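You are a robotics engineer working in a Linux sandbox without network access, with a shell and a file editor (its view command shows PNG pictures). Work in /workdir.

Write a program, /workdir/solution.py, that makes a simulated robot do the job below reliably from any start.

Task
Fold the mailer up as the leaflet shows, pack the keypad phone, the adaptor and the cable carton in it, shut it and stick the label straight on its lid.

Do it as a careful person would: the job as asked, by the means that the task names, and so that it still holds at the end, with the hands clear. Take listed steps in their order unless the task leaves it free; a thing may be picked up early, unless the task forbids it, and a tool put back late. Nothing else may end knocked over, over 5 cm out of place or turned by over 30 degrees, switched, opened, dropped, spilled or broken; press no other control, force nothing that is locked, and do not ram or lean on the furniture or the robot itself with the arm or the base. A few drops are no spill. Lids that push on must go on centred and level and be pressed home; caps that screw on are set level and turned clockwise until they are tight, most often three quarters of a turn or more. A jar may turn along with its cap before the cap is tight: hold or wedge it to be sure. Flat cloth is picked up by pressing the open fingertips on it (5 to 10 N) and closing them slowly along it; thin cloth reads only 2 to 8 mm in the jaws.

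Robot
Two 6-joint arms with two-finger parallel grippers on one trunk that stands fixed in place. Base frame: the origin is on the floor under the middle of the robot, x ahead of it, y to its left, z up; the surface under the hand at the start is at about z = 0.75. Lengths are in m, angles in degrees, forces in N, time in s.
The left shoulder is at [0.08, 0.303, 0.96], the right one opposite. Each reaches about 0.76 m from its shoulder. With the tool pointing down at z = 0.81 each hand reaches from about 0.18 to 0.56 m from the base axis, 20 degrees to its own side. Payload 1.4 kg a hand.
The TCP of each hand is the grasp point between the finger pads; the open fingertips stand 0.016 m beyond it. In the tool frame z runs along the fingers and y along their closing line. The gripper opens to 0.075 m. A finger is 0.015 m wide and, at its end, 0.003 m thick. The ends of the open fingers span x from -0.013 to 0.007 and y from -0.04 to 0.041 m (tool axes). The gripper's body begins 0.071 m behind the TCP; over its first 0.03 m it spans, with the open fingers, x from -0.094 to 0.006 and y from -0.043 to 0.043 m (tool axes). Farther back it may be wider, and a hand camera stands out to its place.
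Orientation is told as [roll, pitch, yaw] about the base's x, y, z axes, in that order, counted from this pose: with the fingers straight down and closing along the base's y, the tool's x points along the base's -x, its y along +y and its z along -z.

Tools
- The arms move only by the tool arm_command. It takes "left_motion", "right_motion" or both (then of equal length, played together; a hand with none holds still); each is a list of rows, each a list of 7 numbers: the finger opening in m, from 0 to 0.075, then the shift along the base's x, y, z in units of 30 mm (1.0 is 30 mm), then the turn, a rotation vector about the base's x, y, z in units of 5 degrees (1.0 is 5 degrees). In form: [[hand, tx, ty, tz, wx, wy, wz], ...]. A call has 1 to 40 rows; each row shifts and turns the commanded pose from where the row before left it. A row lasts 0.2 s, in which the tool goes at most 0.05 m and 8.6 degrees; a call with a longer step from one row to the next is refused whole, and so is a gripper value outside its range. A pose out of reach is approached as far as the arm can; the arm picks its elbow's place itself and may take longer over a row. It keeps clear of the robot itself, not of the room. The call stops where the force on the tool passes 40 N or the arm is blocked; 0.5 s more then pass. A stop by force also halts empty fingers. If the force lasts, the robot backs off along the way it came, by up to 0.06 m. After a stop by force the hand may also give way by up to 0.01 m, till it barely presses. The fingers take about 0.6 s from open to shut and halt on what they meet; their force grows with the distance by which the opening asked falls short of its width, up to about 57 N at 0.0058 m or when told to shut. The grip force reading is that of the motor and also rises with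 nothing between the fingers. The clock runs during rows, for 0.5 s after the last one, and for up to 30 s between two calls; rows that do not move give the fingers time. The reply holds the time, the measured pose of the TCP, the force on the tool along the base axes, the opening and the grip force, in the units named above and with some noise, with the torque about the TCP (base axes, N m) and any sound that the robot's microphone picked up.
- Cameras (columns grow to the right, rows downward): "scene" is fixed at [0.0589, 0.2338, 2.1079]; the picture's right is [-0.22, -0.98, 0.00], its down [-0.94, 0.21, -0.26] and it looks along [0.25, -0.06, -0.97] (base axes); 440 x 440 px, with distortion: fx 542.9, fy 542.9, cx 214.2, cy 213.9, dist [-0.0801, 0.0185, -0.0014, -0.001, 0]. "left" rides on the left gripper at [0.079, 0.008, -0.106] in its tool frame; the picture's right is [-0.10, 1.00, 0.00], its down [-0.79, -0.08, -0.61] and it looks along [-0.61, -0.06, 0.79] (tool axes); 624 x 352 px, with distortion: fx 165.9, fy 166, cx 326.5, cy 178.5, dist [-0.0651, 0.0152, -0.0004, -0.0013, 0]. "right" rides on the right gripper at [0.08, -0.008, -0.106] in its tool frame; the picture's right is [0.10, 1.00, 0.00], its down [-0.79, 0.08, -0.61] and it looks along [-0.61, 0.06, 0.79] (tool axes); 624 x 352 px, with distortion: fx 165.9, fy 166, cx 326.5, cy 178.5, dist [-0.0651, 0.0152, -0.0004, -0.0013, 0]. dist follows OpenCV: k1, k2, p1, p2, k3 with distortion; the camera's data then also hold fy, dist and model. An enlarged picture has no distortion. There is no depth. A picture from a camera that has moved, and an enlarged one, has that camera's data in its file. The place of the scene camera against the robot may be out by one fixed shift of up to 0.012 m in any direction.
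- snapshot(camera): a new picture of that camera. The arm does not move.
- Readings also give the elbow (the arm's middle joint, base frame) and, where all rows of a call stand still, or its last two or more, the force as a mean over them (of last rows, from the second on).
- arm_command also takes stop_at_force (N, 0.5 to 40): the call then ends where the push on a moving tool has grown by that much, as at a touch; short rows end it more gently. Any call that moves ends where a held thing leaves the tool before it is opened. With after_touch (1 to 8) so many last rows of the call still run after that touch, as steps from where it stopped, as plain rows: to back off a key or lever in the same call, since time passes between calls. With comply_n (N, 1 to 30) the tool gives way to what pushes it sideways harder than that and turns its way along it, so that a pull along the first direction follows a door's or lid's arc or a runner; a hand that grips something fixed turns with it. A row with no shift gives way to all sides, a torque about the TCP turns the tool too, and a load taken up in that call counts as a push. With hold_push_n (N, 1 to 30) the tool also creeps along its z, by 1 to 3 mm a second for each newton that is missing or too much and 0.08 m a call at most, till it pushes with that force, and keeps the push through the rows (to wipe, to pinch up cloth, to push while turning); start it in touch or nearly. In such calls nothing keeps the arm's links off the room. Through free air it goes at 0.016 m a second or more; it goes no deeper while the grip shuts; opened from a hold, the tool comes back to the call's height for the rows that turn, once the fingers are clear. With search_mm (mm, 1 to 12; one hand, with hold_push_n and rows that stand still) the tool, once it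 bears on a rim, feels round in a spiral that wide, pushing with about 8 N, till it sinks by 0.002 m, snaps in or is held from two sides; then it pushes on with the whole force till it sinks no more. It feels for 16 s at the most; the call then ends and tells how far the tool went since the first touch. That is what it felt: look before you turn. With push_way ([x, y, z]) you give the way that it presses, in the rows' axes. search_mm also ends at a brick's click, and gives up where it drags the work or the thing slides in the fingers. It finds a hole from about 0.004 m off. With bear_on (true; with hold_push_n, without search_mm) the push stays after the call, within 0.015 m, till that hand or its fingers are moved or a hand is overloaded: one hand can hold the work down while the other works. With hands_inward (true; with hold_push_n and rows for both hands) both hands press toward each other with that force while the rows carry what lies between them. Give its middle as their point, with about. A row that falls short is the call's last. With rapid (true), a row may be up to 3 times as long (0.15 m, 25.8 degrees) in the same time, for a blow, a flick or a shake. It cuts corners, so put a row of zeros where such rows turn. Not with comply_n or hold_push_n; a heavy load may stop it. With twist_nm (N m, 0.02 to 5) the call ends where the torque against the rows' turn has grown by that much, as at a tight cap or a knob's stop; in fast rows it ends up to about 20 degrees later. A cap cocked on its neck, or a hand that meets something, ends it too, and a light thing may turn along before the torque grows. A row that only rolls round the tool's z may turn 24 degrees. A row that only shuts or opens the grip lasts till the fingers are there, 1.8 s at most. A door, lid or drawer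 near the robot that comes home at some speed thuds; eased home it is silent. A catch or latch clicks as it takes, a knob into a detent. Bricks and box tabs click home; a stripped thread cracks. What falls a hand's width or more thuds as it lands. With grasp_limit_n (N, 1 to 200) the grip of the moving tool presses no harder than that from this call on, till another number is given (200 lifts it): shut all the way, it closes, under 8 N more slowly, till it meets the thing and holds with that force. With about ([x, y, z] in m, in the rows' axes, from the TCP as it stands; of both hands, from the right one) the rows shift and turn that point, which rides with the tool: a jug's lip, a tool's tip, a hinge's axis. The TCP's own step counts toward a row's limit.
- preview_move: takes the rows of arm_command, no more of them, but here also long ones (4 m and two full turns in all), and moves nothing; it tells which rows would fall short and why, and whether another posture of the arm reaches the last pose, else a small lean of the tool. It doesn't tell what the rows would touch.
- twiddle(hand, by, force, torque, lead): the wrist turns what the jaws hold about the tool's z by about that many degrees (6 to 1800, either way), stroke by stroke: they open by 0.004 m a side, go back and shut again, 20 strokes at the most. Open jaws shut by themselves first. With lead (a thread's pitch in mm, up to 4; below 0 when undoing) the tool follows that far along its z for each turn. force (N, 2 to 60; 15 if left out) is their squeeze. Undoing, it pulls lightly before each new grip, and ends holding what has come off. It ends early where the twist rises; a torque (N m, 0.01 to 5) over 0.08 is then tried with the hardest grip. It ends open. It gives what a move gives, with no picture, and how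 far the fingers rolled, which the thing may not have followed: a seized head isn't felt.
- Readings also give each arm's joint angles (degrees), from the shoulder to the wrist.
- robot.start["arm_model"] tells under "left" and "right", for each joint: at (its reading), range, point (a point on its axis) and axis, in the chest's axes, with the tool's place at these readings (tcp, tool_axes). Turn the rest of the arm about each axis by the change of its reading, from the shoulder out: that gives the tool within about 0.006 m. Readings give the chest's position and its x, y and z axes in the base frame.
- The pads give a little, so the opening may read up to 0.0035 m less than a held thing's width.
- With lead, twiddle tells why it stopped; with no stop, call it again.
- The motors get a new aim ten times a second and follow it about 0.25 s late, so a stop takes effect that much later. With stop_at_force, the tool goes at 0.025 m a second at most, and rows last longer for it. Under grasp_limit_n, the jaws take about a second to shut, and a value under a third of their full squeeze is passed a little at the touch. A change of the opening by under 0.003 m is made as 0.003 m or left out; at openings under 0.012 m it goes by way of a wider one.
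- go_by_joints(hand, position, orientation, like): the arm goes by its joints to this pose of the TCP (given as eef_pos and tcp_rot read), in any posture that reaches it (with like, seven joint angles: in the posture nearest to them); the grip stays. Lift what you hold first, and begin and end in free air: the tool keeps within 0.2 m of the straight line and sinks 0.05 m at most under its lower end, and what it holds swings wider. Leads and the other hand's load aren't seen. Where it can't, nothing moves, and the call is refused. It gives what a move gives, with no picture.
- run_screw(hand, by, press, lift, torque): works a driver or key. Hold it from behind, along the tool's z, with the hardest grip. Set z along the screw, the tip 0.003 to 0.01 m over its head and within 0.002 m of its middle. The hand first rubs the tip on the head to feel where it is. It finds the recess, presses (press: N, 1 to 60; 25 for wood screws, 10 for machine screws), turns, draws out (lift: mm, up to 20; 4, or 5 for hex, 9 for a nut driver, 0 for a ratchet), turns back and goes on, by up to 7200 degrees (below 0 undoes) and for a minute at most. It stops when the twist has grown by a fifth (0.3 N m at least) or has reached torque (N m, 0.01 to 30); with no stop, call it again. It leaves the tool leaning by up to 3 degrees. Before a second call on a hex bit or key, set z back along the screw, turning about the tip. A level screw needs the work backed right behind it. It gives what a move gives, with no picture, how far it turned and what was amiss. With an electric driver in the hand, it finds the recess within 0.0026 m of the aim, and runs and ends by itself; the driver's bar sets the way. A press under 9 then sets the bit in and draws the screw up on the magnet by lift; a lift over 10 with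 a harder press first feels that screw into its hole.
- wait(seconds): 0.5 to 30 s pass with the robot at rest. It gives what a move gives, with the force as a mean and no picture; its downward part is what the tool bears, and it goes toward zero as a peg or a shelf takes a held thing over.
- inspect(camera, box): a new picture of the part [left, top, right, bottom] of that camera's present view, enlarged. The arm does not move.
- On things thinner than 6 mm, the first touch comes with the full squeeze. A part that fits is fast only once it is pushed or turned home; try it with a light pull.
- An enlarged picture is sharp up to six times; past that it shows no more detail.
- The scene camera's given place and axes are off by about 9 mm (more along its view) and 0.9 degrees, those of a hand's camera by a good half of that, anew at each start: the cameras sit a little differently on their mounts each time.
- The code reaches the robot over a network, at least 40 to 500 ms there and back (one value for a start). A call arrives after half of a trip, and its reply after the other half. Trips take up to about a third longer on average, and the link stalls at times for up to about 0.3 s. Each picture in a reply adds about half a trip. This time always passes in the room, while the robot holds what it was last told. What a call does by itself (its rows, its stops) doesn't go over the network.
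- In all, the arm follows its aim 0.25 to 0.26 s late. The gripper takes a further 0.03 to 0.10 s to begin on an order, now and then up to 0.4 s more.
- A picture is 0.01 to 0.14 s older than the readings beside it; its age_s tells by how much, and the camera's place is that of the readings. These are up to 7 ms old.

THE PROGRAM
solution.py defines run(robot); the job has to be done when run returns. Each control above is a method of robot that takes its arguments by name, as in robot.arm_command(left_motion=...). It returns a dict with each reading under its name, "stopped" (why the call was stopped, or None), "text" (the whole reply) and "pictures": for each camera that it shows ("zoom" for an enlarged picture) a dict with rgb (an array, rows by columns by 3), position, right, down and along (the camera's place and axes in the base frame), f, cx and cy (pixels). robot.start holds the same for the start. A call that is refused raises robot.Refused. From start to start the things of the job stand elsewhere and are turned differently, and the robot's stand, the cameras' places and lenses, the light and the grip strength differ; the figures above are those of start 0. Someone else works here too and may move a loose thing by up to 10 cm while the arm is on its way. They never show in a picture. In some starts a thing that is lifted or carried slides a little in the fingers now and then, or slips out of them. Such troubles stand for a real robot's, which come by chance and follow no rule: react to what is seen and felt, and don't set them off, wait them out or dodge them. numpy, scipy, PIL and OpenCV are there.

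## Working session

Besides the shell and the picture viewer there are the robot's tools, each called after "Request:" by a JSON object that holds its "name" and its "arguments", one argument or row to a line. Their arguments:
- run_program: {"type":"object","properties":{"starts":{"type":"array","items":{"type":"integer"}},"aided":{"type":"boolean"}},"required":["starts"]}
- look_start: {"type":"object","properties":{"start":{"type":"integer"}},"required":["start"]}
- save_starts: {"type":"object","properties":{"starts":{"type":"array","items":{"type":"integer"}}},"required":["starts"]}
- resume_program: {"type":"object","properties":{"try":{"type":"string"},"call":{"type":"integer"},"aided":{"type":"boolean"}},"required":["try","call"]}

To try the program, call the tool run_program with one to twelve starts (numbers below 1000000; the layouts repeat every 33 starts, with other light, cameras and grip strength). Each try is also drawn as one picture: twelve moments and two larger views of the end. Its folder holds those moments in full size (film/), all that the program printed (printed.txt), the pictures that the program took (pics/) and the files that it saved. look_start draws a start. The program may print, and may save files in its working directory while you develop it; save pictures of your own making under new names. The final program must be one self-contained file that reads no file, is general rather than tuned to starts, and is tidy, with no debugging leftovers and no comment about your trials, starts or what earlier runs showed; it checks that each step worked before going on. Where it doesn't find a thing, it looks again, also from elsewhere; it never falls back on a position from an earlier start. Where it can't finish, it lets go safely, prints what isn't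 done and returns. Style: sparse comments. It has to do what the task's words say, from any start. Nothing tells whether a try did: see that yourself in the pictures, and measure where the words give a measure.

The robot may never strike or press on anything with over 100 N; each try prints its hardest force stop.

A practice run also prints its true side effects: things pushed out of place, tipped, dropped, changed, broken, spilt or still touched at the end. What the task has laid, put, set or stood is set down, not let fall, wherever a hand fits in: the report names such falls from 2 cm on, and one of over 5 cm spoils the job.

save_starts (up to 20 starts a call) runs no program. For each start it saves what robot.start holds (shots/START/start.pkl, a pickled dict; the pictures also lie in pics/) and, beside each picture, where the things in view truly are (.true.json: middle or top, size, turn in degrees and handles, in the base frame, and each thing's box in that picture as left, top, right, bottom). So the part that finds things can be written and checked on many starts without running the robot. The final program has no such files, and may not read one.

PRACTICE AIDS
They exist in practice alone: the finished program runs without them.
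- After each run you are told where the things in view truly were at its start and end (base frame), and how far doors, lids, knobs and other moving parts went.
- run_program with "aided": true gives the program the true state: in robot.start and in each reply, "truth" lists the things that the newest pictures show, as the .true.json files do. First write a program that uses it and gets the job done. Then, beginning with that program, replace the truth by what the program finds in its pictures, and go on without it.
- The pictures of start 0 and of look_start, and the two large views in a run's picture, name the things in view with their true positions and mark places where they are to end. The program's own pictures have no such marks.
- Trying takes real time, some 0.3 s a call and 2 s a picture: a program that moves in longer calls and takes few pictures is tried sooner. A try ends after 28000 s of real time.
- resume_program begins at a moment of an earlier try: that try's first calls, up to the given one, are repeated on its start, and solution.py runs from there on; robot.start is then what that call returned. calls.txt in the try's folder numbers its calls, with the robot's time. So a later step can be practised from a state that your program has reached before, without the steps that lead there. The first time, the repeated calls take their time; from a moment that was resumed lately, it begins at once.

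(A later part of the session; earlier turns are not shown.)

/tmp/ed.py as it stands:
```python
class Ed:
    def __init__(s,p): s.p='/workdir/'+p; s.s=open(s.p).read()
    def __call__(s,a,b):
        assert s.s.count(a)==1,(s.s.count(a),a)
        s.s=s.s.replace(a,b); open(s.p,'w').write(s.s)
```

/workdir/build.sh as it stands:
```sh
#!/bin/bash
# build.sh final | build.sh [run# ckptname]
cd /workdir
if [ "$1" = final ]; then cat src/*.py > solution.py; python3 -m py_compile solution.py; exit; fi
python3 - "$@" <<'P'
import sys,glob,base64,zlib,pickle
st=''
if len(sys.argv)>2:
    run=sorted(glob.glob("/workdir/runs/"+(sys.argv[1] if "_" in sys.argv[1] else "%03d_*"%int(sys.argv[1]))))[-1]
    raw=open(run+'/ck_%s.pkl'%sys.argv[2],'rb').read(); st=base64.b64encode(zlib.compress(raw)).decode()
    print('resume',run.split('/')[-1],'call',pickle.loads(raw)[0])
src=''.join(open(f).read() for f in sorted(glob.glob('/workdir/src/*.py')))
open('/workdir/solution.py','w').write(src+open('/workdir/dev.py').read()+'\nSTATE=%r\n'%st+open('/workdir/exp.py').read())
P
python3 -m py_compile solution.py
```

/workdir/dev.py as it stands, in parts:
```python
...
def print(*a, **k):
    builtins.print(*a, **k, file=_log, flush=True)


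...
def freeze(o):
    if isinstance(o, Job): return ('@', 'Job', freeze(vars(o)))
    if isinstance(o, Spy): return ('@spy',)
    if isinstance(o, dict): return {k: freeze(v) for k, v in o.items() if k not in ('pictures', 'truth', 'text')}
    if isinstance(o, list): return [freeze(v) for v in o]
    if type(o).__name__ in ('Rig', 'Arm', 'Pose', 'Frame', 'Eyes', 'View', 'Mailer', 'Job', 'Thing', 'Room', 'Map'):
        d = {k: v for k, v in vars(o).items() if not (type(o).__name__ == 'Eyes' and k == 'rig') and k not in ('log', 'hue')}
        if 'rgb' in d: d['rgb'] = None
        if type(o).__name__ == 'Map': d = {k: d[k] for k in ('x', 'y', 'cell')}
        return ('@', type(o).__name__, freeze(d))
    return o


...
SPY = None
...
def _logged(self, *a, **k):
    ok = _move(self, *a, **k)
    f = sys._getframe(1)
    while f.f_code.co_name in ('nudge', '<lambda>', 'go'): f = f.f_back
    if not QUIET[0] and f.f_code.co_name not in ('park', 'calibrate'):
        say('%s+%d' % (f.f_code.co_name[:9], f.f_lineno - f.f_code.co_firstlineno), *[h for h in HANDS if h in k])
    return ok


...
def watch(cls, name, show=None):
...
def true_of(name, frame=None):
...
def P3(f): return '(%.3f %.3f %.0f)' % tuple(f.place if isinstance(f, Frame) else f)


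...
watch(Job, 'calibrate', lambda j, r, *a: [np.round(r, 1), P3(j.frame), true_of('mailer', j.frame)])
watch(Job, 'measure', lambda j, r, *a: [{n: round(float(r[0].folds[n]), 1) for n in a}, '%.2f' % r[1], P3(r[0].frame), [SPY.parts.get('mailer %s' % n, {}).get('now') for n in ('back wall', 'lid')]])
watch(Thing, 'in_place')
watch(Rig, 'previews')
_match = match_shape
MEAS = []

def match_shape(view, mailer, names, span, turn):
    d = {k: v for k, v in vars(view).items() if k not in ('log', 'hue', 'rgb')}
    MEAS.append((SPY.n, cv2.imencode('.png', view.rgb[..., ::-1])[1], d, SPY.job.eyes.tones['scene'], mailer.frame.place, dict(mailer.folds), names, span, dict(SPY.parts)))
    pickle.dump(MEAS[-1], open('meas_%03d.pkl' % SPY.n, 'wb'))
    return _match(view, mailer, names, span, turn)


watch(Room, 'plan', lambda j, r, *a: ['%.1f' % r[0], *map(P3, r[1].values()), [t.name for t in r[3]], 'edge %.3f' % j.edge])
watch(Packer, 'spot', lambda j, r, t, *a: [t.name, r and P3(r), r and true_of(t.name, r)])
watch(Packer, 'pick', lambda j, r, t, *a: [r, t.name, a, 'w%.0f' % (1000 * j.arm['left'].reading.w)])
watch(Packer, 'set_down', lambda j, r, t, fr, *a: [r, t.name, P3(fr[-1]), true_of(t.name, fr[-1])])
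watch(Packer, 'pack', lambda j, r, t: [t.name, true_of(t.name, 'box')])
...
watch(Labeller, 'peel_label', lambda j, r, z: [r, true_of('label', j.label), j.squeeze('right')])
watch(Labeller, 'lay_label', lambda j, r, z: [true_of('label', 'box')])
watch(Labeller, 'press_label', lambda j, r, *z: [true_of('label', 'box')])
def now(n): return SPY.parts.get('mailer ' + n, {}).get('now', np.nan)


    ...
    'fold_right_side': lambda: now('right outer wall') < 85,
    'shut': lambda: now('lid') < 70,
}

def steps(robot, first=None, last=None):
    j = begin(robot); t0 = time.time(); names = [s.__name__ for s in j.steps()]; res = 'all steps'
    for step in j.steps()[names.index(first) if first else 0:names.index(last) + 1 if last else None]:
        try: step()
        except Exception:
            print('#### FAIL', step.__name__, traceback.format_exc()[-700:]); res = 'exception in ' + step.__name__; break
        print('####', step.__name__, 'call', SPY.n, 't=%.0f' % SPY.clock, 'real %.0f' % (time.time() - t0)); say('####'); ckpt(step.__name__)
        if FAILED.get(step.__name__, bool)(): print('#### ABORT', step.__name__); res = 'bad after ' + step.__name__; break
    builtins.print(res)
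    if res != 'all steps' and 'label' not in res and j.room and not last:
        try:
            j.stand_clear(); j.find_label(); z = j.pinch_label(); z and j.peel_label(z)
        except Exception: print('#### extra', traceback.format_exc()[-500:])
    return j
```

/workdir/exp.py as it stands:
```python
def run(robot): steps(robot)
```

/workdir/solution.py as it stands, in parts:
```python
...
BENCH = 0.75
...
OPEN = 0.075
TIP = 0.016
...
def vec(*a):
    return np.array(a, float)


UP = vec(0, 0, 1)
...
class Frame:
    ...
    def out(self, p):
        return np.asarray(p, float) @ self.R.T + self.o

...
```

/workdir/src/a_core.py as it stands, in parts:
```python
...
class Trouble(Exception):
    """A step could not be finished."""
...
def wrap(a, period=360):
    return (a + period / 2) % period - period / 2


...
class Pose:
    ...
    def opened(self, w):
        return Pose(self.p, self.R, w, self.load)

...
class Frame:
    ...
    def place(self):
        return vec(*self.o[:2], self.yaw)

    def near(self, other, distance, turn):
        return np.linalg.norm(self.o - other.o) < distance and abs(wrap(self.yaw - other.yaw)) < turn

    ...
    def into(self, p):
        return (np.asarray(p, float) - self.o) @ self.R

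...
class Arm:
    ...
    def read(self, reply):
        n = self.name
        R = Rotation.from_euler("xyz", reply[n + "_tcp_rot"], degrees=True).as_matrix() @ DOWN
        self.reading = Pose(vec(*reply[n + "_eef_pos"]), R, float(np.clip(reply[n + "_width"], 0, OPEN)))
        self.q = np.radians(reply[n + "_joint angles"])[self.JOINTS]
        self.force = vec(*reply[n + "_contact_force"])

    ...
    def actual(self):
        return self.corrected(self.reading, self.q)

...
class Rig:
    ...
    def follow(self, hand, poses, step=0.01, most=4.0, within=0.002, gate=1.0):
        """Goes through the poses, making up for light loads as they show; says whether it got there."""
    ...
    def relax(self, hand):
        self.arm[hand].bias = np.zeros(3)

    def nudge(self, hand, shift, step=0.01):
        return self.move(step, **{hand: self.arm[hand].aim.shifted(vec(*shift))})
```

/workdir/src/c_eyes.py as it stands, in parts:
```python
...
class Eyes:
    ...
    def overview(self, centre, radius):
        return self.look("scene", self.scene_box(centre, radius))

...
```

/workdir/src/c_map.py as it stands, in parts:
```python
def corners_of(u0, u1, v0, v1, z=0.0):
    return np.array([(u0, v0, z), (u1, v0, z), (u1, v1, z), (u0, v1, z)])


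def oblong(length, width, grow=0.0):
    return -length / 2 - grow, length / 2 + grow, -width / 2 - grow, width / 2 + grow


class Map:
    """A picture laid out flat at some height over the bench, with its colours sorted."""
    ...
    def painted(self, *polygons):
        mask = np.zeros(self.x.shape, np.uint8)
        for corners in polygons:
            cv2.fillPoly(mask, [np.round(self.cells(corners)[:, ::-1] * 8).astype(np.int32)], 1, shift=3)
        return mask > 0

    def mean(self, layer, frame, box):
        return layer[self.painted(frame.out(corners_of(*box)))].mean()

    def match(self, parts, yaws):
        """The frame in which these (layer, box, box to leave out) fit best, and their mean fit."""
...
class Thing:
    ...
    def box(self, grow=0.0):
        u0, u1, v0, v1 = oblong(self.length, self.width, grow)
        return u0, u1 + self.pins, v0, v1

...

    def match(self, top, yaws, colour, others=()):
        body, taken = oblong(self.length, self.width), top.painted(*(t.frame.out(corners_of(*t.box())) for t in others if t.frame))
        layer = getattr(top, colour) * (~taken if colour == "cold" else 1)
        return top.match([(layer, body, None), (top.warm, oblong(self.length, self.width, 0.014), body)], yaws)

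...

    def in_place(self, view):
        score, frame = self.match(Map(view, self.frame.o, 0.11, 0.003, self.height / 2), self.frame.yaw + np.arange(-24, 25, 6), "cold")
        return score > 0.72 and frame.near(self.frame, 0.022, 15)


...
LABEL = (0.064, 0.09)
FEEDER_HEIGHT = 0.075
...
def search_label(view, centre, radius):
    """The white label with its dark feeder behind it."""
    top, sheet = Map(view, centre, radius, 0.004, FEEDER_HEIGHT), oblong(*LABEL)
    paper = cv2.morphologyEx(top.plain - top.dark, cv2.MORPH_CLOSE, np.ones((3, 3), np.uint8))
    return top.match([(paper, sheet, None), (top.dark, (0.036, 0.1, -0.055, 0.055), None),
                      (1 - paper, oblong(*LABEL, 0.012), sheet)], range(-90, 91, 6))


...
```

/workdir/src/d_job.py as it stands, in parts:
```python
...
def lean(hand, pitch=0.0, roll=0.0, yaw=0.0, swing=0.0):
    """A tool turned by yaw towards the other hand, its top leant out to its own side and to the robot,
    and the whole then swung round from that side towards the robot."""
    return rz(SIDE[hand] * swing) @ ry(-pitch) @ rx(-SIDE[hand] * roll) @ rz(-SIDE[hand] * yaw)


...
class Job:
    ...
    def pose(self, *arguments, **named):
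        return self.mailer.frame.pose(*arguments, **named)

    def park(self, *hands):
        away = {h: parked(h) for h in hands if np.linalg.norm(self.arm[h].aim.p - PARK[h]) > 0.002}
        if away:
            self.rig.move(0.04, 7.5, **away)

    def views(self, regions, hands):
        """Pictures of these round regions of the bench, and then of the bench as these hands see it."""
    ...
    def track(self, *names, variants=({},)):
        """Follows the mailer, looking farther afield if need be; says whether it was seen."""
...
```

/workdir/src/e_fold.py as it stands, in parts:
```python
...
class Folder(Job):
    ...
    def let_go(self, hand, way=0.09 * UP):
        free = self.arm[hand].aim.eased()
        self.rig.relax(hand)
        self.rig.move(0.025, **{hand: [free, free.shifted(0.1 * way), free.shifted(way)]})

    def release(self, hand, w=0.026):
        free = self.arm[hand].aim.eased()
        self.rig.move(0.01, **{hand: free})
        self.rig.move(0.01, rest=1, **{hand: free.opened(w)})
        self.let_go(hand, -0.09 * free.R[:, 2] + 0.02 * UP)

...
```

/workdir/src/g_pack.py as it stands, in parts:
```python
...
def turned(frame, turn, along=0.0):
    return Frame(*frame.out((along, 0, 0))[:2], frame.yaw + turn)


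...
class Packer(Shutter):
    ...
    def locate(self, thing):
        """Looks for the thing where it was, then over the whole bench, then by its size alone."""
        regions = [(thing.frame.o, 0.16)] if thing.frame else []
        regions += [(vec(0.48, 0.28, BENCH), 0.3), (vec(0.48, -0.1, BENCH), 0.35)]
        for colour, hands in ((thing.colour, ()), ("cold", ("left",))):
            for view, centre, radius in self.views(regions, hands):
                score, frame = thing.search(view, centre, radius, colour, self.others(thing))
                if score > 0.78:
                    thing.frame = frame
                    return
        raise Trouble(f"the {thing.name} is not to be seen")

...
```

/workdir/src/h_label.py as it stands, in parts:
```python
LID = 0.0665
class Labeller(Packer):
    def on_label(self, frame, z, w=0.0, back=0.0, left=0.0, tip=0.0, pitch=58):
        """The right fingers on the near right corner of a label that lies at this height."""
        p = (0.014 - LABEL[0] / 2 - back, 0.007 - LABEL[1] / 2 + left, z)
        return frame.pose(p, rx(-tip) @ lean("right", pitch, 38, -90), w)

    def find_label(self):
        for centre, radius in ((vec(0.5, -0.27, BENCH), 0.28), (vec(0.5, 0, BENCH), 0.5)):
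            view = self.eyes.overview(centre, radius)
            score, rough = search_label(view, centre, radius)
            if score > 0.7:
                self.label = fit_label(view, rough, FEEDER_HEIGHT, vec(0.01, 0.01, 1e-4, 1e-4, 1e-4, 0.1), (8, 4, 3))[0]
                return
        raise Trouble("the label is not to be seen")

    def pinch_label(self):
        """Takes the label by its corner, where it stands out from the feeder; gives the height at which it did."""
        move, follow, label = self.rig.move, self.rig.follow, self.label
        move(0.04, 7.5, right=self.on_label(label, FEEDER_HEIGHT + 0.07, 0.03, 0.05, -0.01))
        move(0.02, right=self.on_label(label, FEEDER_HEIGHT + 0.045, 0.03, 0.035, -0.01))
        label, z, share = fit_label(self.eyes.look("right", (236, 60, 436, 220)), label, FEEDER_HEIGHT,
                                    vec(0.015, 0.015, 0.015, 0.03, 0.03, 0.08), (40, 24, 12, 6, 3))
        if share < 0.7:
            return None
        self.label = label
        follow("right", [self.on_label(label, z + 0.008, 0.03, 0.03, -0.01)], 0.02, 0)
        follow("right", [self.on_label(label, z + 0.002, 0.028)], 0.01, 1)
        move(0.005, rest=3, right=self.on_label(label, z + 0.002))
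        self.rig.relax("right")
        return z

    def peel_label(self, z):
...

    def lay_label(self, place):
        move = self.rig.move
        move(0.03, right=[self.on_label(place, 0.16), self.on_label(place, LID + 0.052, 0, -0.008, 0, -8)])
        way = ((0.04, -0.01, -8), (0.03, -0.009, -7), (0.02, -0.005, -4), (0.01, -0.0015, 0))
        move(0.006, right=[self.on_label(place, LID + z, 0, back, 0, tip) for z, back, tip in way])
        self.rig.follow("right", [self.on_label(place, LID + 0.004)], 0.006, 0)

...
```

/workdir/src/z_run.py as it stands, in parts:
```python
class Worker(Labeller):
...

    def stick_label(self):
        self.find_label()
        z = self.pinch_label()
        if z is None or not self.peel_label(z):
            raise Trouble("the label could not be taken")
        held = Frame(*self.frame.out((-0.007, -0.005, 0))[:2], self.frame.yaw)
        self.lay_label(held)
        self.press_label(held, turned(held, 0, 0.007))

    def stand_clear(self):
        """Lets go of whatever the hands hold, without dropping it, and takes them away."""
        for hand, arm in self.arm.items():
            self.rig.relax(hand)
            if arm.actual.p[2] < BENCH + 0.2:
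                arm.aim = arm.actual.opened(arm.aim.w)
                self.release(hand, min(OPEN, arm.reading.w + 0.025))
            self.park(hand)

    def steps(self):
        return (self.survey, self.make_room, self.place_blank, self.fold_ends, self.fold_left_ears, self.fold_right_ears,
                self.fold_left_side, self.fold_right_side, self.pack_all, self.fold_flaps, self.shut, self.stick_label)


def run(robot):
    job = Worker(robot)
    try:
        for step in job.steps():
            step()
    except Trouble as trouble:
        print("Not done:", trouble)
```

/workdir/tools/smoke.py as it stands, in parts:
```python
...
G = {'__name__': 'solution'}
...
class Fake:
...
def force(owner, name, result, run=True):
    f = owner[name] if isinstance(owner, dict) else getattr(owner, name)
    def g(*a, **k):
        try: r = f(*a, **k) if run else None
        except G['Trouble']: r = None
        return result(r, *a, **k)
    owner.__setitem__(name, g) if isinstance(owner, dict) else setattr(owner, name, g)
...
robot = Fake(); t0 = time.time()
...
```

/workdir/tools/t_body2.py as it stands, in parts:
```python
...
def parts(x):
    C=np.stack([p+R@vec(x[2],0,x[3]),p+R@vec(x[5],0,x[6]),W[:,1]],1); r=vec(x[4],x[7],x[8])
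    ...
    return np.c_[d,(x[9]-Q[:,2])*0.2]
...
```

```bash
cd /workdir && cat > /tmp/e4.py <<'EOF'
exec(open('/workdir/tools/ed.py').read()); r=Ed('src/c_map.py')
a=r.s.index('    def match(self, top, yaws, colour, others=()):'); b=r.s.index('    def in_place')
r(r.s[a:b],'''    def match(self, top, yaws, colour):
        body = oblong(self.length, self.width)
        return top.match([(getattr(top, colour), body, None), (top.warm, oblong(self.length, self.width, 0.014), body)], yaws)

    def search(self, view, centre, radius, colour, others):
        """How well the thing fits in at best, and its frame there, which points to the end with the pins."""
        def mapped(*window):
            top = Map(view, *window, self.height / 2)
            taken = top.painted(*(other.frame.out(corners_of(*other.box())) for other in others if other.frame))
            top.warm, top.cold = np.maximum(top.warm, taken), top.cold * ~taken
            return top

        _, rough = self.match(mapped(centre, radius, 0.004), range(-90, 90, 10), colour)
        top, u, v = mapped(rough.o, 0.09, 0.0015), self.length / 2 + 0.008, self.width / 2 + 0.008
        score, frame = self.match(top, rough.yaw + np.arange(-12, 13, 2), colour)
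        both = [Frame(*frame.o[:2], frame.yaw + turn) for turn in (0, 180)]
        ends = [top.mean(top.warm, f, (u, u + 0.01, -0.013, 0.013)) for f in both]
        free = min(max(ends) if self.pins else min(ends), *(top.mean(top.warm, f, (-u, u, v, v + 0.01)) for f in both))
        return score - 0.2 * (1 - free), both[np.argmin(ends)]

''')
r=Ed('src/g_pack.py'); r('score > 0.78','score > 0.72')
r=Ed('src/h_label.py')
a=r.s.index('    def find_label(self):'); b=r.s.index('    def pinch_label')
r(r.s[a:b],'''    def find_label(self):
        for view, centre, radius in self.views([(vec(0.5, -0.27, BENCH), 0.28), (vec(0.5, 0, BENCH), 0.5)], ("right",)):
            score, rough = search_label(view, centre, radius)
            label, _, share = fit_label(view, rough, FEEDER_HEIGHT, vec(0.01, 0.01, 1e-4, 1e-4, 1e-4, 0.1), (8, 4, 3))
            if score > 0.75 and share > 0.5:
                self.label = label
                return
        raise Trouble("the label is not to be seen")

''')
a=r.s.index('    def lay_label(self, place):')
r(r.s[a:],'''    def take_label(self):
        for _ in range(5):
            self.find_label()
            z = self.pinch_label()
            if z is not None and self.peel_label(z):
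                return
            here = self.arm["right"].actual
            self.rig.move(0.01, rest=1, right=[here.opened(self.arm["right"].aim.w), here.opened(0.03)])
            self.let_go("right", self.label.R @ (-0.06, -0.02, 0.02))
            self.park("right")
        raise Trouble("the label could not be taken off the feeder")

    def see_label(self, near):
        """The label's frame on the lid, if it is seen there."""
        view = self.eyes.overview(near.o + LID * UP, 0.14)
        frame, _, share = fit_label(view, near, LID, vec(0.015, 0.015, 1e-4, 1e-4, 1e-4, 0.15), (24, 14, 8, 4, 3))
        top = Map(view, frame.o, 0.06, 0.002, LID)
        return frame if share > 0.4 and top.mean(top.plain - top.dark, frame, oblong(*LABEL)) > 0.4 else None

    def lay_label(self, goal):
        """Lays the label on the lid and puts it straight; gives the frames in which it is held and seen."""
        move, held = self.rig.move, turned(goal, -2, -0.007)
        move(0.03, right=[self.on_label(held, 0.16), self.on_label(held, LID + 0.052, 0, -0.008, 0, -8)])
        way = ((0.04, -0.01, -8), (0.03, -0.009, -7), (0.02, -0.005, -4), (0.01, -0.0015, 0))
        move(0.006, right=[self.on_label(held, LID + z, 0, back, 0, tip) for z, back, tip in way])
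        for attempt in range(4):
            self.rig.follow("right", [self.on_label(held, LID + 0.004)], 0.006, 0)
            seen = self.see_label(goal)
            if seen is None or seen.near(goal, 0.004, 1.2) or attempt == 3:
                return held, seen
            lifted = self.on_label(held, LID + 0.011)
            held = Frame(*goal.out(seen.into(held.o))[:2], held.yaw + goal.yaw - seen.yaw)
            move(0.006, 3, right=[lifted, self.on_label(held, LID + 0.011)])

    def on_patch(self, place, u, v, over=0.0, force=0.0):
        """The left fingertip on the label."""
        return place.pose((u, v, LID + over), lean("left", 8, 22, 90), 0, (0.006, 0, TIP), -force * UP)

    def dab(self, place, spots):
        for u, v in spots:
            above, on = self.on_patch(place, u, v, 0.007), self.on_patch(place, u, v, force=5)
            self.rig.move(0.02, left=[above, self.on_patch(place, u, v, 0.001), on, on, above])

    def press_label(self, held, place):
        """Tacks the label down with the left hand, takes the right one away, and presses all of it on."""
        move = self.rig.move
        move(0.04, 7.5, left=self.on_patch(place, 0.013, 0.036, 0.08))
        self.rig.follow("left", [self.on_patch(place, 0.013, 0.036, 0.008)], 0.02, 0)
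        self.dab(place, [(0.013, 0.036), (0, 0.018), (0.013, 0)])
        for _ in range(3):
            if move(0.004, left=[self.on_patch(place, 0, 0, 0.007), self.on_patch(place, 0, 0, force=8)]):
                break
        move(0.006, rest=1, right=self.on_label(held, LID + 0.014, 0.016, -0.006))
        move(0.006, right=[self.on_label(held, LID + 0.014, 0.016, back, left) for back, left in ((0.004, -0.006), (0.012, -0.014), (0.025, -0.03))])
        move(0.03, right=self.on_label(held, LID + 0.06, 0.016, 0.04, -0.06))
        self.park("right")
        move(0.01, left=self.on_patch(place, 0, 0, 0.007))
        self.dab(place, [(0.0128 * u * (-1) ** v, 0.018 * v) for v in range(2, -3, -1) for u in range(-2, 3)])
        self.let_go("left")
        self.park("left")
''')
r=Ed('src/z_run.py')
a=r.s.index('    def stick_label(self):')
r(r.s[a:],'''    def stick_label(self):
        for _ in range(3):
            self.take_label()
            goal = Frame(*self.frame.out((0, -0.003, 0))[:2], self.frame.yaw)
            held, seen = self.lay_label(goal)
            if seen:
                break
            self.rig.nudge("right", (-0.02, -0.05, 0.08), 0.03)
            self.park("right")
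        else:
            raise Trouble("the label did not get to the lid")
        self.press_label(held, seen)
        self.track()
        seen = self.see_label(seen)
        if not seen or not seen.near(self.frame, 0.02, 6):
            raise Trouble("the label is not straight on the lid")

    def stand_clear(self):
        """Lets go of whatever the hands hold, without dropping it, and takes them away."""
        for hand, arm in self.arm.items():
            self.rig.relax(hand)
            if arm.actual.p[2] < BENCH + 0.2:
                arm.aim = arm.actual.opened(arm.aim.w)
                self.release(hand, min(OPEN, arm.reading.w + 0.025))
            self.park(hand)

    def steps(self):
        return (self.survey, self.make_room, self.place_blank, self.fold_ends, self.fold_left_ears, self.fold_right_ears,
                self.fold_left_side, self.fold_right_side, self.pack_all, self.fold_flaps, self.shut, self.stick_label)


def run(robot):
    job = Worker(robot)
    steps = job.steps()
    for k, step in enumerate(steps):
        try:
            step()
        except (Trouble, robot.Refused) as trouble:
            job.stand_clear()
            print(f"Stopped: {trouble}. Not done:", ", ".join(s.__name__.replace("_", " ") for s in steps[k:]))
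            return
    print("The mailer is folded, packed, shut and labelled.")
''')
r=Ed('dev.py')
a=r.s.index("watch(Job, 'measure'"); b=r.s.index("watch(Thing, 'in_place')")
r(r.s[a:b],'''watch(Job, 'measure', lambda j, r, *a: ['%.2f' % r[0], P3(r[1].frame), 'err', true_of('mailer', r[1].frame), {n: round(float(r[1].folds[n]), 1) for n in ('back', 'lid', *a[0])}, [SPY.parts.get('mailer %s' % n, {}).get('now') for n in ('back wall', 'lid', 'front wall')]])
watch(Job, 'see_folds', lambda j, r, *a: ['%s %d/%.0f' % (n, j.mailer.folds[n], now(n.replace('wing', 'lid wing').replace('tuck', 'tuck flap'))) for n in a])
''')
r('''def match_shape(view, mailer, names, span, turn):
    d = {k: v for k, v in vars(view).items() if k not in ('log', 'hue', 'rgb')}
    MEAS.append((SPY.n, cv2.imencode('.png', view.rgb[..., ::-1])[1], d, SPY.job.eyes.tones['scene'], mailer.frame.place, dict(mailer.folds), names, span, dict(SPY.parts)))
    pickle.dump(MEAS[-1], open('meas_%03d.pkl' % SPY.n, 'wb'))
    return _match(view, mailer, names, span, turn)
''','''def dump(view, mailer, names, span, kind='meas'):
    d = {k: v for k, v in vars(view).items() if k not in ('log', 'hue', 'rgb')}
    pickle.dump((SPY.n, cv2.imencode('.png', view.rgb[..., ::-1])[1], d, SPY.job.eyes.tones['scene'], mailer.frame.place, dict(mailer.folds), names, span, dict(SPY.parts)),
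                open('%s_%03d.pkl' % (kind, SPY.n), 'wb'))


def match_shape(view, mailer, names, span):
    if SPY.n not in MEAS: MEAS.append(SPY.n); dump(view, SPY.job.mailer, names, span)
    return _match(view, mailer, names, span)


_fit_label = fit_label


def fit_label(view, frame, z, spread, reaches):
    if z == LID: dump(view, Mailer(frame), (), 0, 'lab')
    r = _fit_label(view, frame, z, spread, reaches); print('   .fit_label', P3(r[0]), '%.4f %.2f' % r[1:]); return r
''')
r("watch(Packer, 'spot', lambda j, r, t, *a: [t.name, r and P3(r), r and true_of(t.name, r)])","watch(Thing, 'search', lambda t, r, *a: [t.name, a[3], '%.2f' % r[0], P3(r[1]), true_of(t.name, r[1])])")
r("watch(Packer, 'set_down', lambda j, r, t, fr, *a: [r, t.name, P3(fr[-1]), true_of(t.name, fr[-1])])","watch(Packer, 'set_down', lambda j, r, t, *a: [r, t.name, true_of(t.name, 'box')])\nfor _n in ('scoop_front', 'raise_side', 'roll_side', 'carry', 'travel', 'draw'): watch(Worker, _n)")
r("watch(Labeller, 'lay_label', lambda j, r, z: [true_of('label', 'box')])","watch(Labeller, 'see_label', lambda j, r, z: [r and (np.round(j.frame.into(r.o) * 1000), '%.1f' % wrap(r.yaw - j.frame.yaw)), true_of('label', 'box')])")
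r("and k not in ('log', 'hue')}","and k not in ('log', 'hue')}\n        if 'relief' in d: d['relief'] = None")
r("    if isinstance(o, Job): return ('@', 'Job', freeze(vars(o)))","    if isinstance(o, Job): return ('@', 'Job', freeze(vars(o) | {'relief': None}))")
r("f.f_code.co_name in ('nudge', '<lambda>', 'go')","f.f_code.co_name in ('nudge', '<lambda>', 'go', '<genexpr>')")
r("    'shut': lambda: now('lid') < 70,\n","    'shut': lambda: now('lid') < 70,\n")
r("""    if res != 'all steps' and 'label' not in res and j.room and not last:
        try:
            j.stand_clear(); j.find_label(); z = j.pinch_label(); z and j.peel_label(z)
        except Exception: print('#### extra', traceback.format_exc()[-500:])
""","""    if res != 'all steps':
        try: j.stand_clear()
        except Exception: print('#### extra', traceback.format_exc()[-500:])
""")
EOF
python3 /tmp/e4.py; cat > tools/smoke_stubs.py <<'EOF'
Job, Packer, Thing, Mailer, Frame, Worker, Eyes, Relief, Labeller = (G[n] for n in 'Job Packer Thing Mailer Frame Worker Eyes Relief Labeller'.split())
if 'FAILED' in G: G['FAILED'].clear()
def measured(r, j, names, span, variants=({},)):
    folds = j.mailer.folds | variants[0]
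    if 50 < folds['back'] < 84 and folds['left back ear']: folds['back'] += 3
    return .9, Mailer(j.frame, folds), r[2]
force(Job, 'measure', measured)
force(Relief, 'fold', lambda r, s, m, name, angles: m.folds[name])
force(Eyes, 'calibrate', lambda r, e, s, t, m: (m, np.zeros(3)), run=False)
_find = Job.find_blank
def find(j):
    if j.room is None: _find(j)
Job.find_blank = find
def dragged(r, j, frames):
    if r: j.mailer.frame = frames[-1]
    return r
force(Job, 'drag', dragged)
force(Thing, 'in_place', lambda r, *a: True)
force(Packer, 'holds', lambda r, *a: True)
force(Thing, 'search', lambda r, t, *a: (.9, t.frame) if t.frame else r)
_n = [0]
def seen_label(r, j, near):
    _n[0] += 1
    return Frame(*near.o[:2], near.yaw + (3 if _n[0] == 1 else 0))
force(Labeller, 'see_label', seen_label)
_fit = G['fit_label']
G['fit_label'] = lambda view, frame, z, spread, reaches: _fit(view, frame, z, spread, reaches) if len(reaches) == 3 or z < .07 else (frame, z, 1.0)
Fake.width = .0055
EOF
./build.sh && time python3 tools/smoke.py
```

```text
#### FAIL fold_right_side Traceback (most recent call last):
  File "solution.py", line 2503, in steps
    try: step()
         ~~~~^^
  File "solution.py", line 2201, in fold_right_side
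    raise Trouble("the right side could not be rolled in")
solution.Trouble: the right side could not be rolled in

302 release+2 L[-67 111 -33] F[0 0 0] w6 g20
303 release+3 L[-67 111 -33] F[0 0 0] w30 g20
304 let_go+3 L[-85 104 83] F[0 0 0] w30 g20
#### survey call 21 t=32 real 2
#### make_room call 21 t=32 real 4
#### place_blank call 71 t=104 real 7
#### fold_ends call 141 t=235 real 12
#### fold_left_ears call 189 t=321 real 16
#### fold_right_ears call 213 t=365 real 19
#### fold_left_side call 249 t=422 real 20
#### FAIL fold_right_side Traceback (most recent call last):
exception in fold_right_side
calls 260 rows 1458 pics 45 sim t 522 real 24
real	0m24.476s
user	0m23.494s
sys	0m0.853s
```

```bash
cd /workdir && awk '/#### fold_right_ears/{f=1} f' /tmp/smoke/log.txt | cut -c1-120 | head -90
```

```text
#### fold_right_ears call 213 t=365 real 19
213 ####
== ckpt fold_right_ears call 213
214 straddle_+1 R[-17 -88 100] F[0 0 0] w36 g20
215 follow+5 R[4 -89 71] F[0 0 0] w36 g20
216 follow+5 R[-1 -92 80] F[0 0 0] w36 g20
217 follow+5 R[-1 -94 64] F[0 0 0] w36 g20
218 follow+5 R[3 -88 83] F[0 0 0] w36 g20
219 straddle_+3 R[10 -96 2] F[0 0 0] w36 g20
220 take_ears+2 R[10 -96 2] F[0 0 0] w6 g20
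221 take_ears+3 R[-41 -132 -41] F[0 0 0] w6 g20
222 release+2 L[22 91 28] F[0 0 0] w6 g20
223 release+3 L[22 91 28] F[0 0 0] w26 g20
224 let_go+3 L[-31 90 126] F[0 0 0] w26 g20
   .measure 0.12 (0.449 0.084 12) err - {'back': 86.0, 'lid': 0.0} [None, None, None]
   track [395.  50.] 0.0 {} True
226 seen
   .carry True
227 raise_sid+6 L[-1 245 100] F[0 0 0] w6 g20
228 raise_sid+7 R[13 -96 15] F[0 0 0] w6 g20
229 raise_sid+8 L[2 201 46] F[0 0 0] w6 g20
230 raise_sid+9 R[-43 -130 -41] F[0 0 0] w6 g20
231 follow+5 L[1 180 74] F[0 0 0] w6 g20
232 follow+5 L[0 159 92] F[0 0 0] w6 g20
233 follow+5 L[-1 131 106] F[0 0 0] w6 g20
234 follow+5 L[2 100 116] F[0 0 0] w6 g20
235 follow+5 L[-6 103 101] F[0 0 0] w6 g20
236 follow+5 L[7 100 123] F[0 0 0] w6 g20
237 follow+5 L[-8 102 100] F[0 0 0] w6 g20
   .raise_side True
238 follow+5 L[5 80 113] F[0 0 0] w6 g20
239 follow+5 L[2 76 102] F[0 0 0] w20 g20
240 follow+5 L[2 76 88] F[0 0 0] w45 g20
241 follow+5 L[0 78 73] F[0 0 0] w58 g20
242 follow+5 L[-4 81 52] F[0 0 0] w58 g20
243 follow+5 L[-1 86 40] F[0 0 0] w58 g20
244 roll_side+6 L[-5 109 10] F[0 0 0] w56 g20
245 roll_side+12 L[-12 97 3] F[0 0 0] w6 g20
  [246] >> heard: click, click
246 roll_side+15 L[-28 105 -7] F[0 0 0] w6 g20
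247 roll_side+16 L[-79 128 -38] F[0 0 0] w6 g20
248 roll_side+17 L[-39 111 -18] F[0 0 0] w6 g20
249 roll_side+18 L[-39 111 -18] F[0 0 0] w6 g20
   .roll_side True
#### fold_left_side call 249 t=422 real 20
249 ####
== ckpt fold_left_side call 249
250 release+2 R[19 -87 18] F[0 0 0] w6 g20
251 release+3 R[19 -87 18] F[0 0 0] w26 g20
252 let_go+3 R[-32 -89 117] F[0 0 0] w26 g20
254 carry+5 L[16 142 24] F[0 0 0] w6 g20
255 follow+5 L[11 144 13] F[0 0 0] w6 g20
256 follow+5 L[21 139 28] F[0 0 0] w6 g20
257 follow+5 L[9 144 11] F[0 0 0] w6 g20
258 follow+5 L[24 138 29] F[0 0 0] w6 g20
259 carry+8 L[-49 162 -28] F[0 0 0] w6 g20
   .measure 0.07 (0.452 0.085 10) err - {'back': 84.0, 'lid': 0.0} [None, None, None]
   track [405. 100.] 0.0 {} True
260 seen
   .carry True
261 raise_sid+6 R[-3 -246 99] F[0 0 0] w6 g20
262 raise_sid+7 L[6 94 19] F[0 0 0] w6 g20
263 raise_sid+8 R[ 3 -200 46] F[0 0 0] w6 g20
264 raise_sid+9 L[-60 110 -28] F[0 0 0] w6 g20
265 follow+5 R[ 5 -179 77] F[0 0 0] w6 g20
266 follow+5 R[ 0 -158 94] F[0 0 0] w6 g20
267 follow+5 R[-1 -132 106] F[0 0 0] w6 g20
268 follow+5 R[-3 -102 102] F[0 0 0] w6 g20
269 follow+5 R[ 3 -101 120] F[0 0 0] w6 g20
270 follow+5 R[-5 -103 100] F[0 0 0] w6 g20
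271 follow+5 R[6 -98 125] F[0 0 0] w6 g20
272 raise_sid+14 R[ 4 -247 130] F[0 0 0] w6 g20
   .raise_side False
   .measure 0.07 (0.452 0.085 10) err - {'back': 84.0, 'lid': 0.0} [None, None, None]
   track [405. 100.] 0.0 {} True
274 seen
   .carry True
275 raise_sid+6 R[-3 -246 99] F[0 0 0] w6 g20
276 raise_sid+7 L[6 94 19] F[0 0 0] w6 g20
277 raise_sid+8 R[ 3 -200 46] F[0 0 0] w6 g20
278 raise_sid+9 L[-60 110 -28] F[0 0 0] w6 g20
279 follow+5 R[ 5 -179 77] F[0 0 0] w6 g20
280 follow+5 R[ 0 -158 94] F[0 0 0] w6 g20
281 follow+5 R[-1 -132 106] F[0 0 0] w6 g20
282 follow+5 R[-3 -102 102] F[0 0 0] w6 g20
283 follow+5 R[ 3 -101 120] F[0 0 0] w6 g20
284 follow+5 R[-5 -103 100] F[0 0 0] w6 g20
285 follow+5 R[6 -98 125] F[0 0 0] w6 g20
286 raise_sid+14 R[ 4 -247 130] F[0 0 0] w6 g20
   .raise_side False
```

```bash
cd /workdir && echo "force(Worker, 'raise_side', lambda r, *a: True)" >> tools/smoke_stubs.py && ./build.sh && time python3 tools/smoke.py; awk '/#### fold_right_side/{f=1} f' /tmp/smoke/log.txt | cut -c1-120 | grep -v follow | head -150
```

```text
#### survey call 21 t=32 real 2
#### make_room call 21 t=32 real 5
#### place_blank call 71 t=104 real 8
#### fold_ends call 141 t=235 real 13
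#### fold_left_ears call 189 t=321 real 19
#### fold_right_ears call 213 t=365 real 21
#### fold_left_side call 249 t=422 real 23
#### fold_right_side call 284 t=481 real 25
#### pack_all call 428 t=677 real 106
#### fold_flaps call 499 t=799 real 111
#### shut call 520 t=831 real 115
#### stick_label call 596 t=956 real 118
all steps
calls 504 rows 2581 pics 73 sim t 956 real 118
#### fold_right_side call 284 t=481 real 25
284 ####
== ckpt fold_right_side call 284
285 release+2 R[10 -85 22] F[0 0 0] w6 g20
286 release+3 R[10 -85 22] F[0 0 0] w26 g20
287 let_go+3 R[-42 -89 117] F[0 0 0] w26 g20
289 carry+5 L[-8 51 18] F[0 0 0] w6 g20
294 carry+8 L[-67 76 -27] F[0 0 0] w6 g20
   .measure 0.01 (0.421 0.062 -9) err - {'back': 89.0, 'lid': 0.0} [None, None, None]
   track [400.  60.] 5.0 {} True
295 seen
   .carry True
296 release+2 L[12 87 20] F[0 0 0] w6 g20
297 release+3 L[12 87 20] F[0 0 0] w26 g20
298 let_go+3 L[-41 90 116] F[0 0 0] w26 g20
   .measure 0.01 (0.421 0.062 -9) err - {'back': 89.0, 'lid': 0.0} [None, None, None]
   track [400.  60.] 5.0 {} True
300 seen
   .search keypad phone plain 0.93 (0.385 0.371 20) -
   .previews True
   .previews True
   .previews True
   .previews True
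   .previews True
   .previews True
308 travel+21 L[14 314 100] F[0 0 0] w71 g20
   .travel True
309 pick+5 L[13 314 65] F[0 0 0] w71 g20
   .in_place False
315 pick+11 L[9 314 -2] F[0 0 0] w71 g20
316 pick+14 L[21 315 11] F[0 0 0] w6 g20
317 pick+16 L[20 315 77] F[0 0 0] w6 g20
   .pick True keypad phone (0, 33) w6
318 travel+21 L[-8 218 97] F[0 0 0] w6 g20
   .travel True
   .measure 0.01 (0.421 0.062 -9) err - {'back': 89.0, 'lid': 0.0} [None, None, None]
   track [400.  60.] 5.0 {} True
319 seen
320 lay_in+6 L[-6 -3 96] F[0 0 0] w6 g20
325 set_down+4 L[-2 4 -1] F[0 0 0] w6 g20
326 set_down+7 L[13 -5 20] F[0 0 0] w56 g20
327 set_down+8 L[-6 -3 105] F[0 0 0] w56 g20
   .set_down True keypad phone -
328 lay_in+7 L[-7 220 97] F[0 0 0] w56 g20
329 withdraw+1 L[-5 220 134] F[0 0 0] w56 g20
330 travel+21 L[-127 505 214] F[0 0 0] w75 g20
   .travel True
   .pack keypad phone -
   .measure 0.01 (0.421 0.062 -9) err - {'back': 89.0, 'lid': 0.0} [None, None, None]
   track [400.  60.] 5.0 {} True
331 seen
   .search adaptor white 0.83 (0.511 0.475 -20) -
   .previews True
   .previews True
   .previews True
   .previews True
337 travel+21 L[50 330 105] F[0 0 0] w62 g20
   .travel True
338 pick+5 L[43 329 65] F[0 0 0] w62 g20
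   .in_place False
344 pick+11 L[38 329 -3] F[0 0 0] w62 g20
345 pick+14 L[51 330 11] F[0 0 0] w6 g20
346 pick+16 L[50 330 77] F[0 0 0] w6 g20
   .pick True adaptor (180, 33) w6
347 travel+21 L[2 220 96] F[0 0 0] w6 g20
   .travel True
   .measure 0.01 (0.421 0.062 -9) err - {'back': 89.0, 'lid': 0.0} [None, None, None]
   track [400.  60.] 5.0 {} True
348 seen
349 lay_in+6 L[2 -32 91] F[0 0 0] w6 g20
354 set_down+4 L[10 -25 11] F[0 0 0] w6 g20
355 set_down+7 L[21 -37 33] F[0 0 0] w47 g20
356 set_down+8 L[3 -34 102] F[0 0 0] w47 g20
   .set_down True adaptor -
357 lay_in+7 L[2 220 96] F[0 0 0] w47 g20
358 withdraw+1 L[4 220 130] F[0 0 0] w47 g20
359 travel+21 L[-127 505 214] F[0 0 0] w75 g20
   .travel True
   .pack adaptor -
   .measure 0.01 (0.421 0.062 -9) err - {'back': 89.0, 'lid': 0.0} [None, None, None]
   track [400.  60.] 5.0 {} True
360 seen
   .search cable carton green 0.91 (0.588 0.358 -78) -
   .previews True
363 travel+21 L[188 279 171] F[0 0 0] w6 g20
   .travel True
369 draw+20 L[171 282 9] F[0 0 0] w6 g20
370 let_go+3 L[187 281 90] F[0 0 0] w6 g20
371 withdraw+1 L[187 281 120] F[0 0 0] w6 g20
372 travel+21 L[-127 505 214] F[0 0 0] w75 g20
   .travel True
   .draw None
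   .measure 0.01 (0.421 0.062 -9) err - {'back': 89.0, 'lid': 0.0} [None, None, None]
   track [400.  60.] 5.0 {} True
373 seen
   .search cable carton green 0.91 (0.587 0.358 -78) -
   .previews True
   .previews True
   .previews True
   .previews True
379 travel+21 L[182 282 103] F[0 0 0] w66 g20
   .travel True
380 pick+5 L[185 283 75] F[0 0 0] w66 g20
   .in_place False
386 pick+11 L[176 283 -8] F[0 0 0] w66 g20
387 pick+14 L[191 283 14] F[0 0 0] w6 g20
388 pick+16 L[186 283 79] F[0 0 0] w6 g20
   .pick True cable carton (180, 20) w6
389 travel+21 L[72 233 69] F[0 0 0] w6 g20
   .travel True
394 set_down+4 L[63 235 -7] F[0 0 0] w6 g20
395 set_down+7 L[80 232 12] F[0 0 0] w51 g20
396 set_down+8 L[75 232 73] F[0 0 0] w51 g20
   .set_down True cable carton -
397 withdraw+1 L[74 232 103] F[0 0 0] w51 g20
398 travel+21 L[-127 505 214] F[0 0 0] w75 g20
   .travel True
   .measure 0.01 (0.421 0.062 -9) err - {'back': 89.0, 'lid': 0.0} [None, None, None]
   track [400.  60.] 5.0 {} True
399 seen
   .search cable carton green 0.71 (0.585 0.354 106) -
   .previews True
   .previews True
   .previews True
   .previews True
405 travel+21 L[76 234 105] F[0 0 0] w66 g20
   .travel True
406 pick+5 L[69 234 65] F[0 0 0] w66 g20
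   .in_place False
412 pick+11 L[63 235 -4] F[0 0 0] w66 g20
413 pick+14 L[78 234 12] F[0 0 0] w6 g20
414 pick+16 L[75 234 78] F[0 0 0] w6 g20
   .pick True cable carton (180, 33) w6
415 travel+21 L[-8 220 96] F[0 0 0] w6 g20
   .travel True
   .measure 0.01 (0.421 0.062 -9) err - {'back': 89.0, 'lid': 0.0} [None, None, None]
   track [400.  60.] 5.0 {} True
416 seen
417 lay_in+6 L[-8 30 92] F[0 0 0] w6 g20
422 set_down+4 L[0 36 12] F[0 0 0] w6 g20
423 set_down+7 L[11 25 32] F[0 0 0] w51 g20
424 set_down+8 L[-6 28 101] F[0 0 0] w51 g20
   .set_down True cable carton -
425 lay_in+7 L[-8 220 96] F[0 0 0] w51 g20
426 withdraw+1 L[-6 219 130] F[0 0 0] w51 g20
427 travel+21 L[-127 505 214] F[0 0 0] w75 g20
   .travel True
   .pack cable carton -
   .measure 0.01 (0.421 0.062 -9) err - {'back': 89.0, 'lid': 0.0} [None, None, None]
   track [400.  60.] 5.0 {} True
real	1m58.670s
user	1m57.148s
sys	0m0.925s
```

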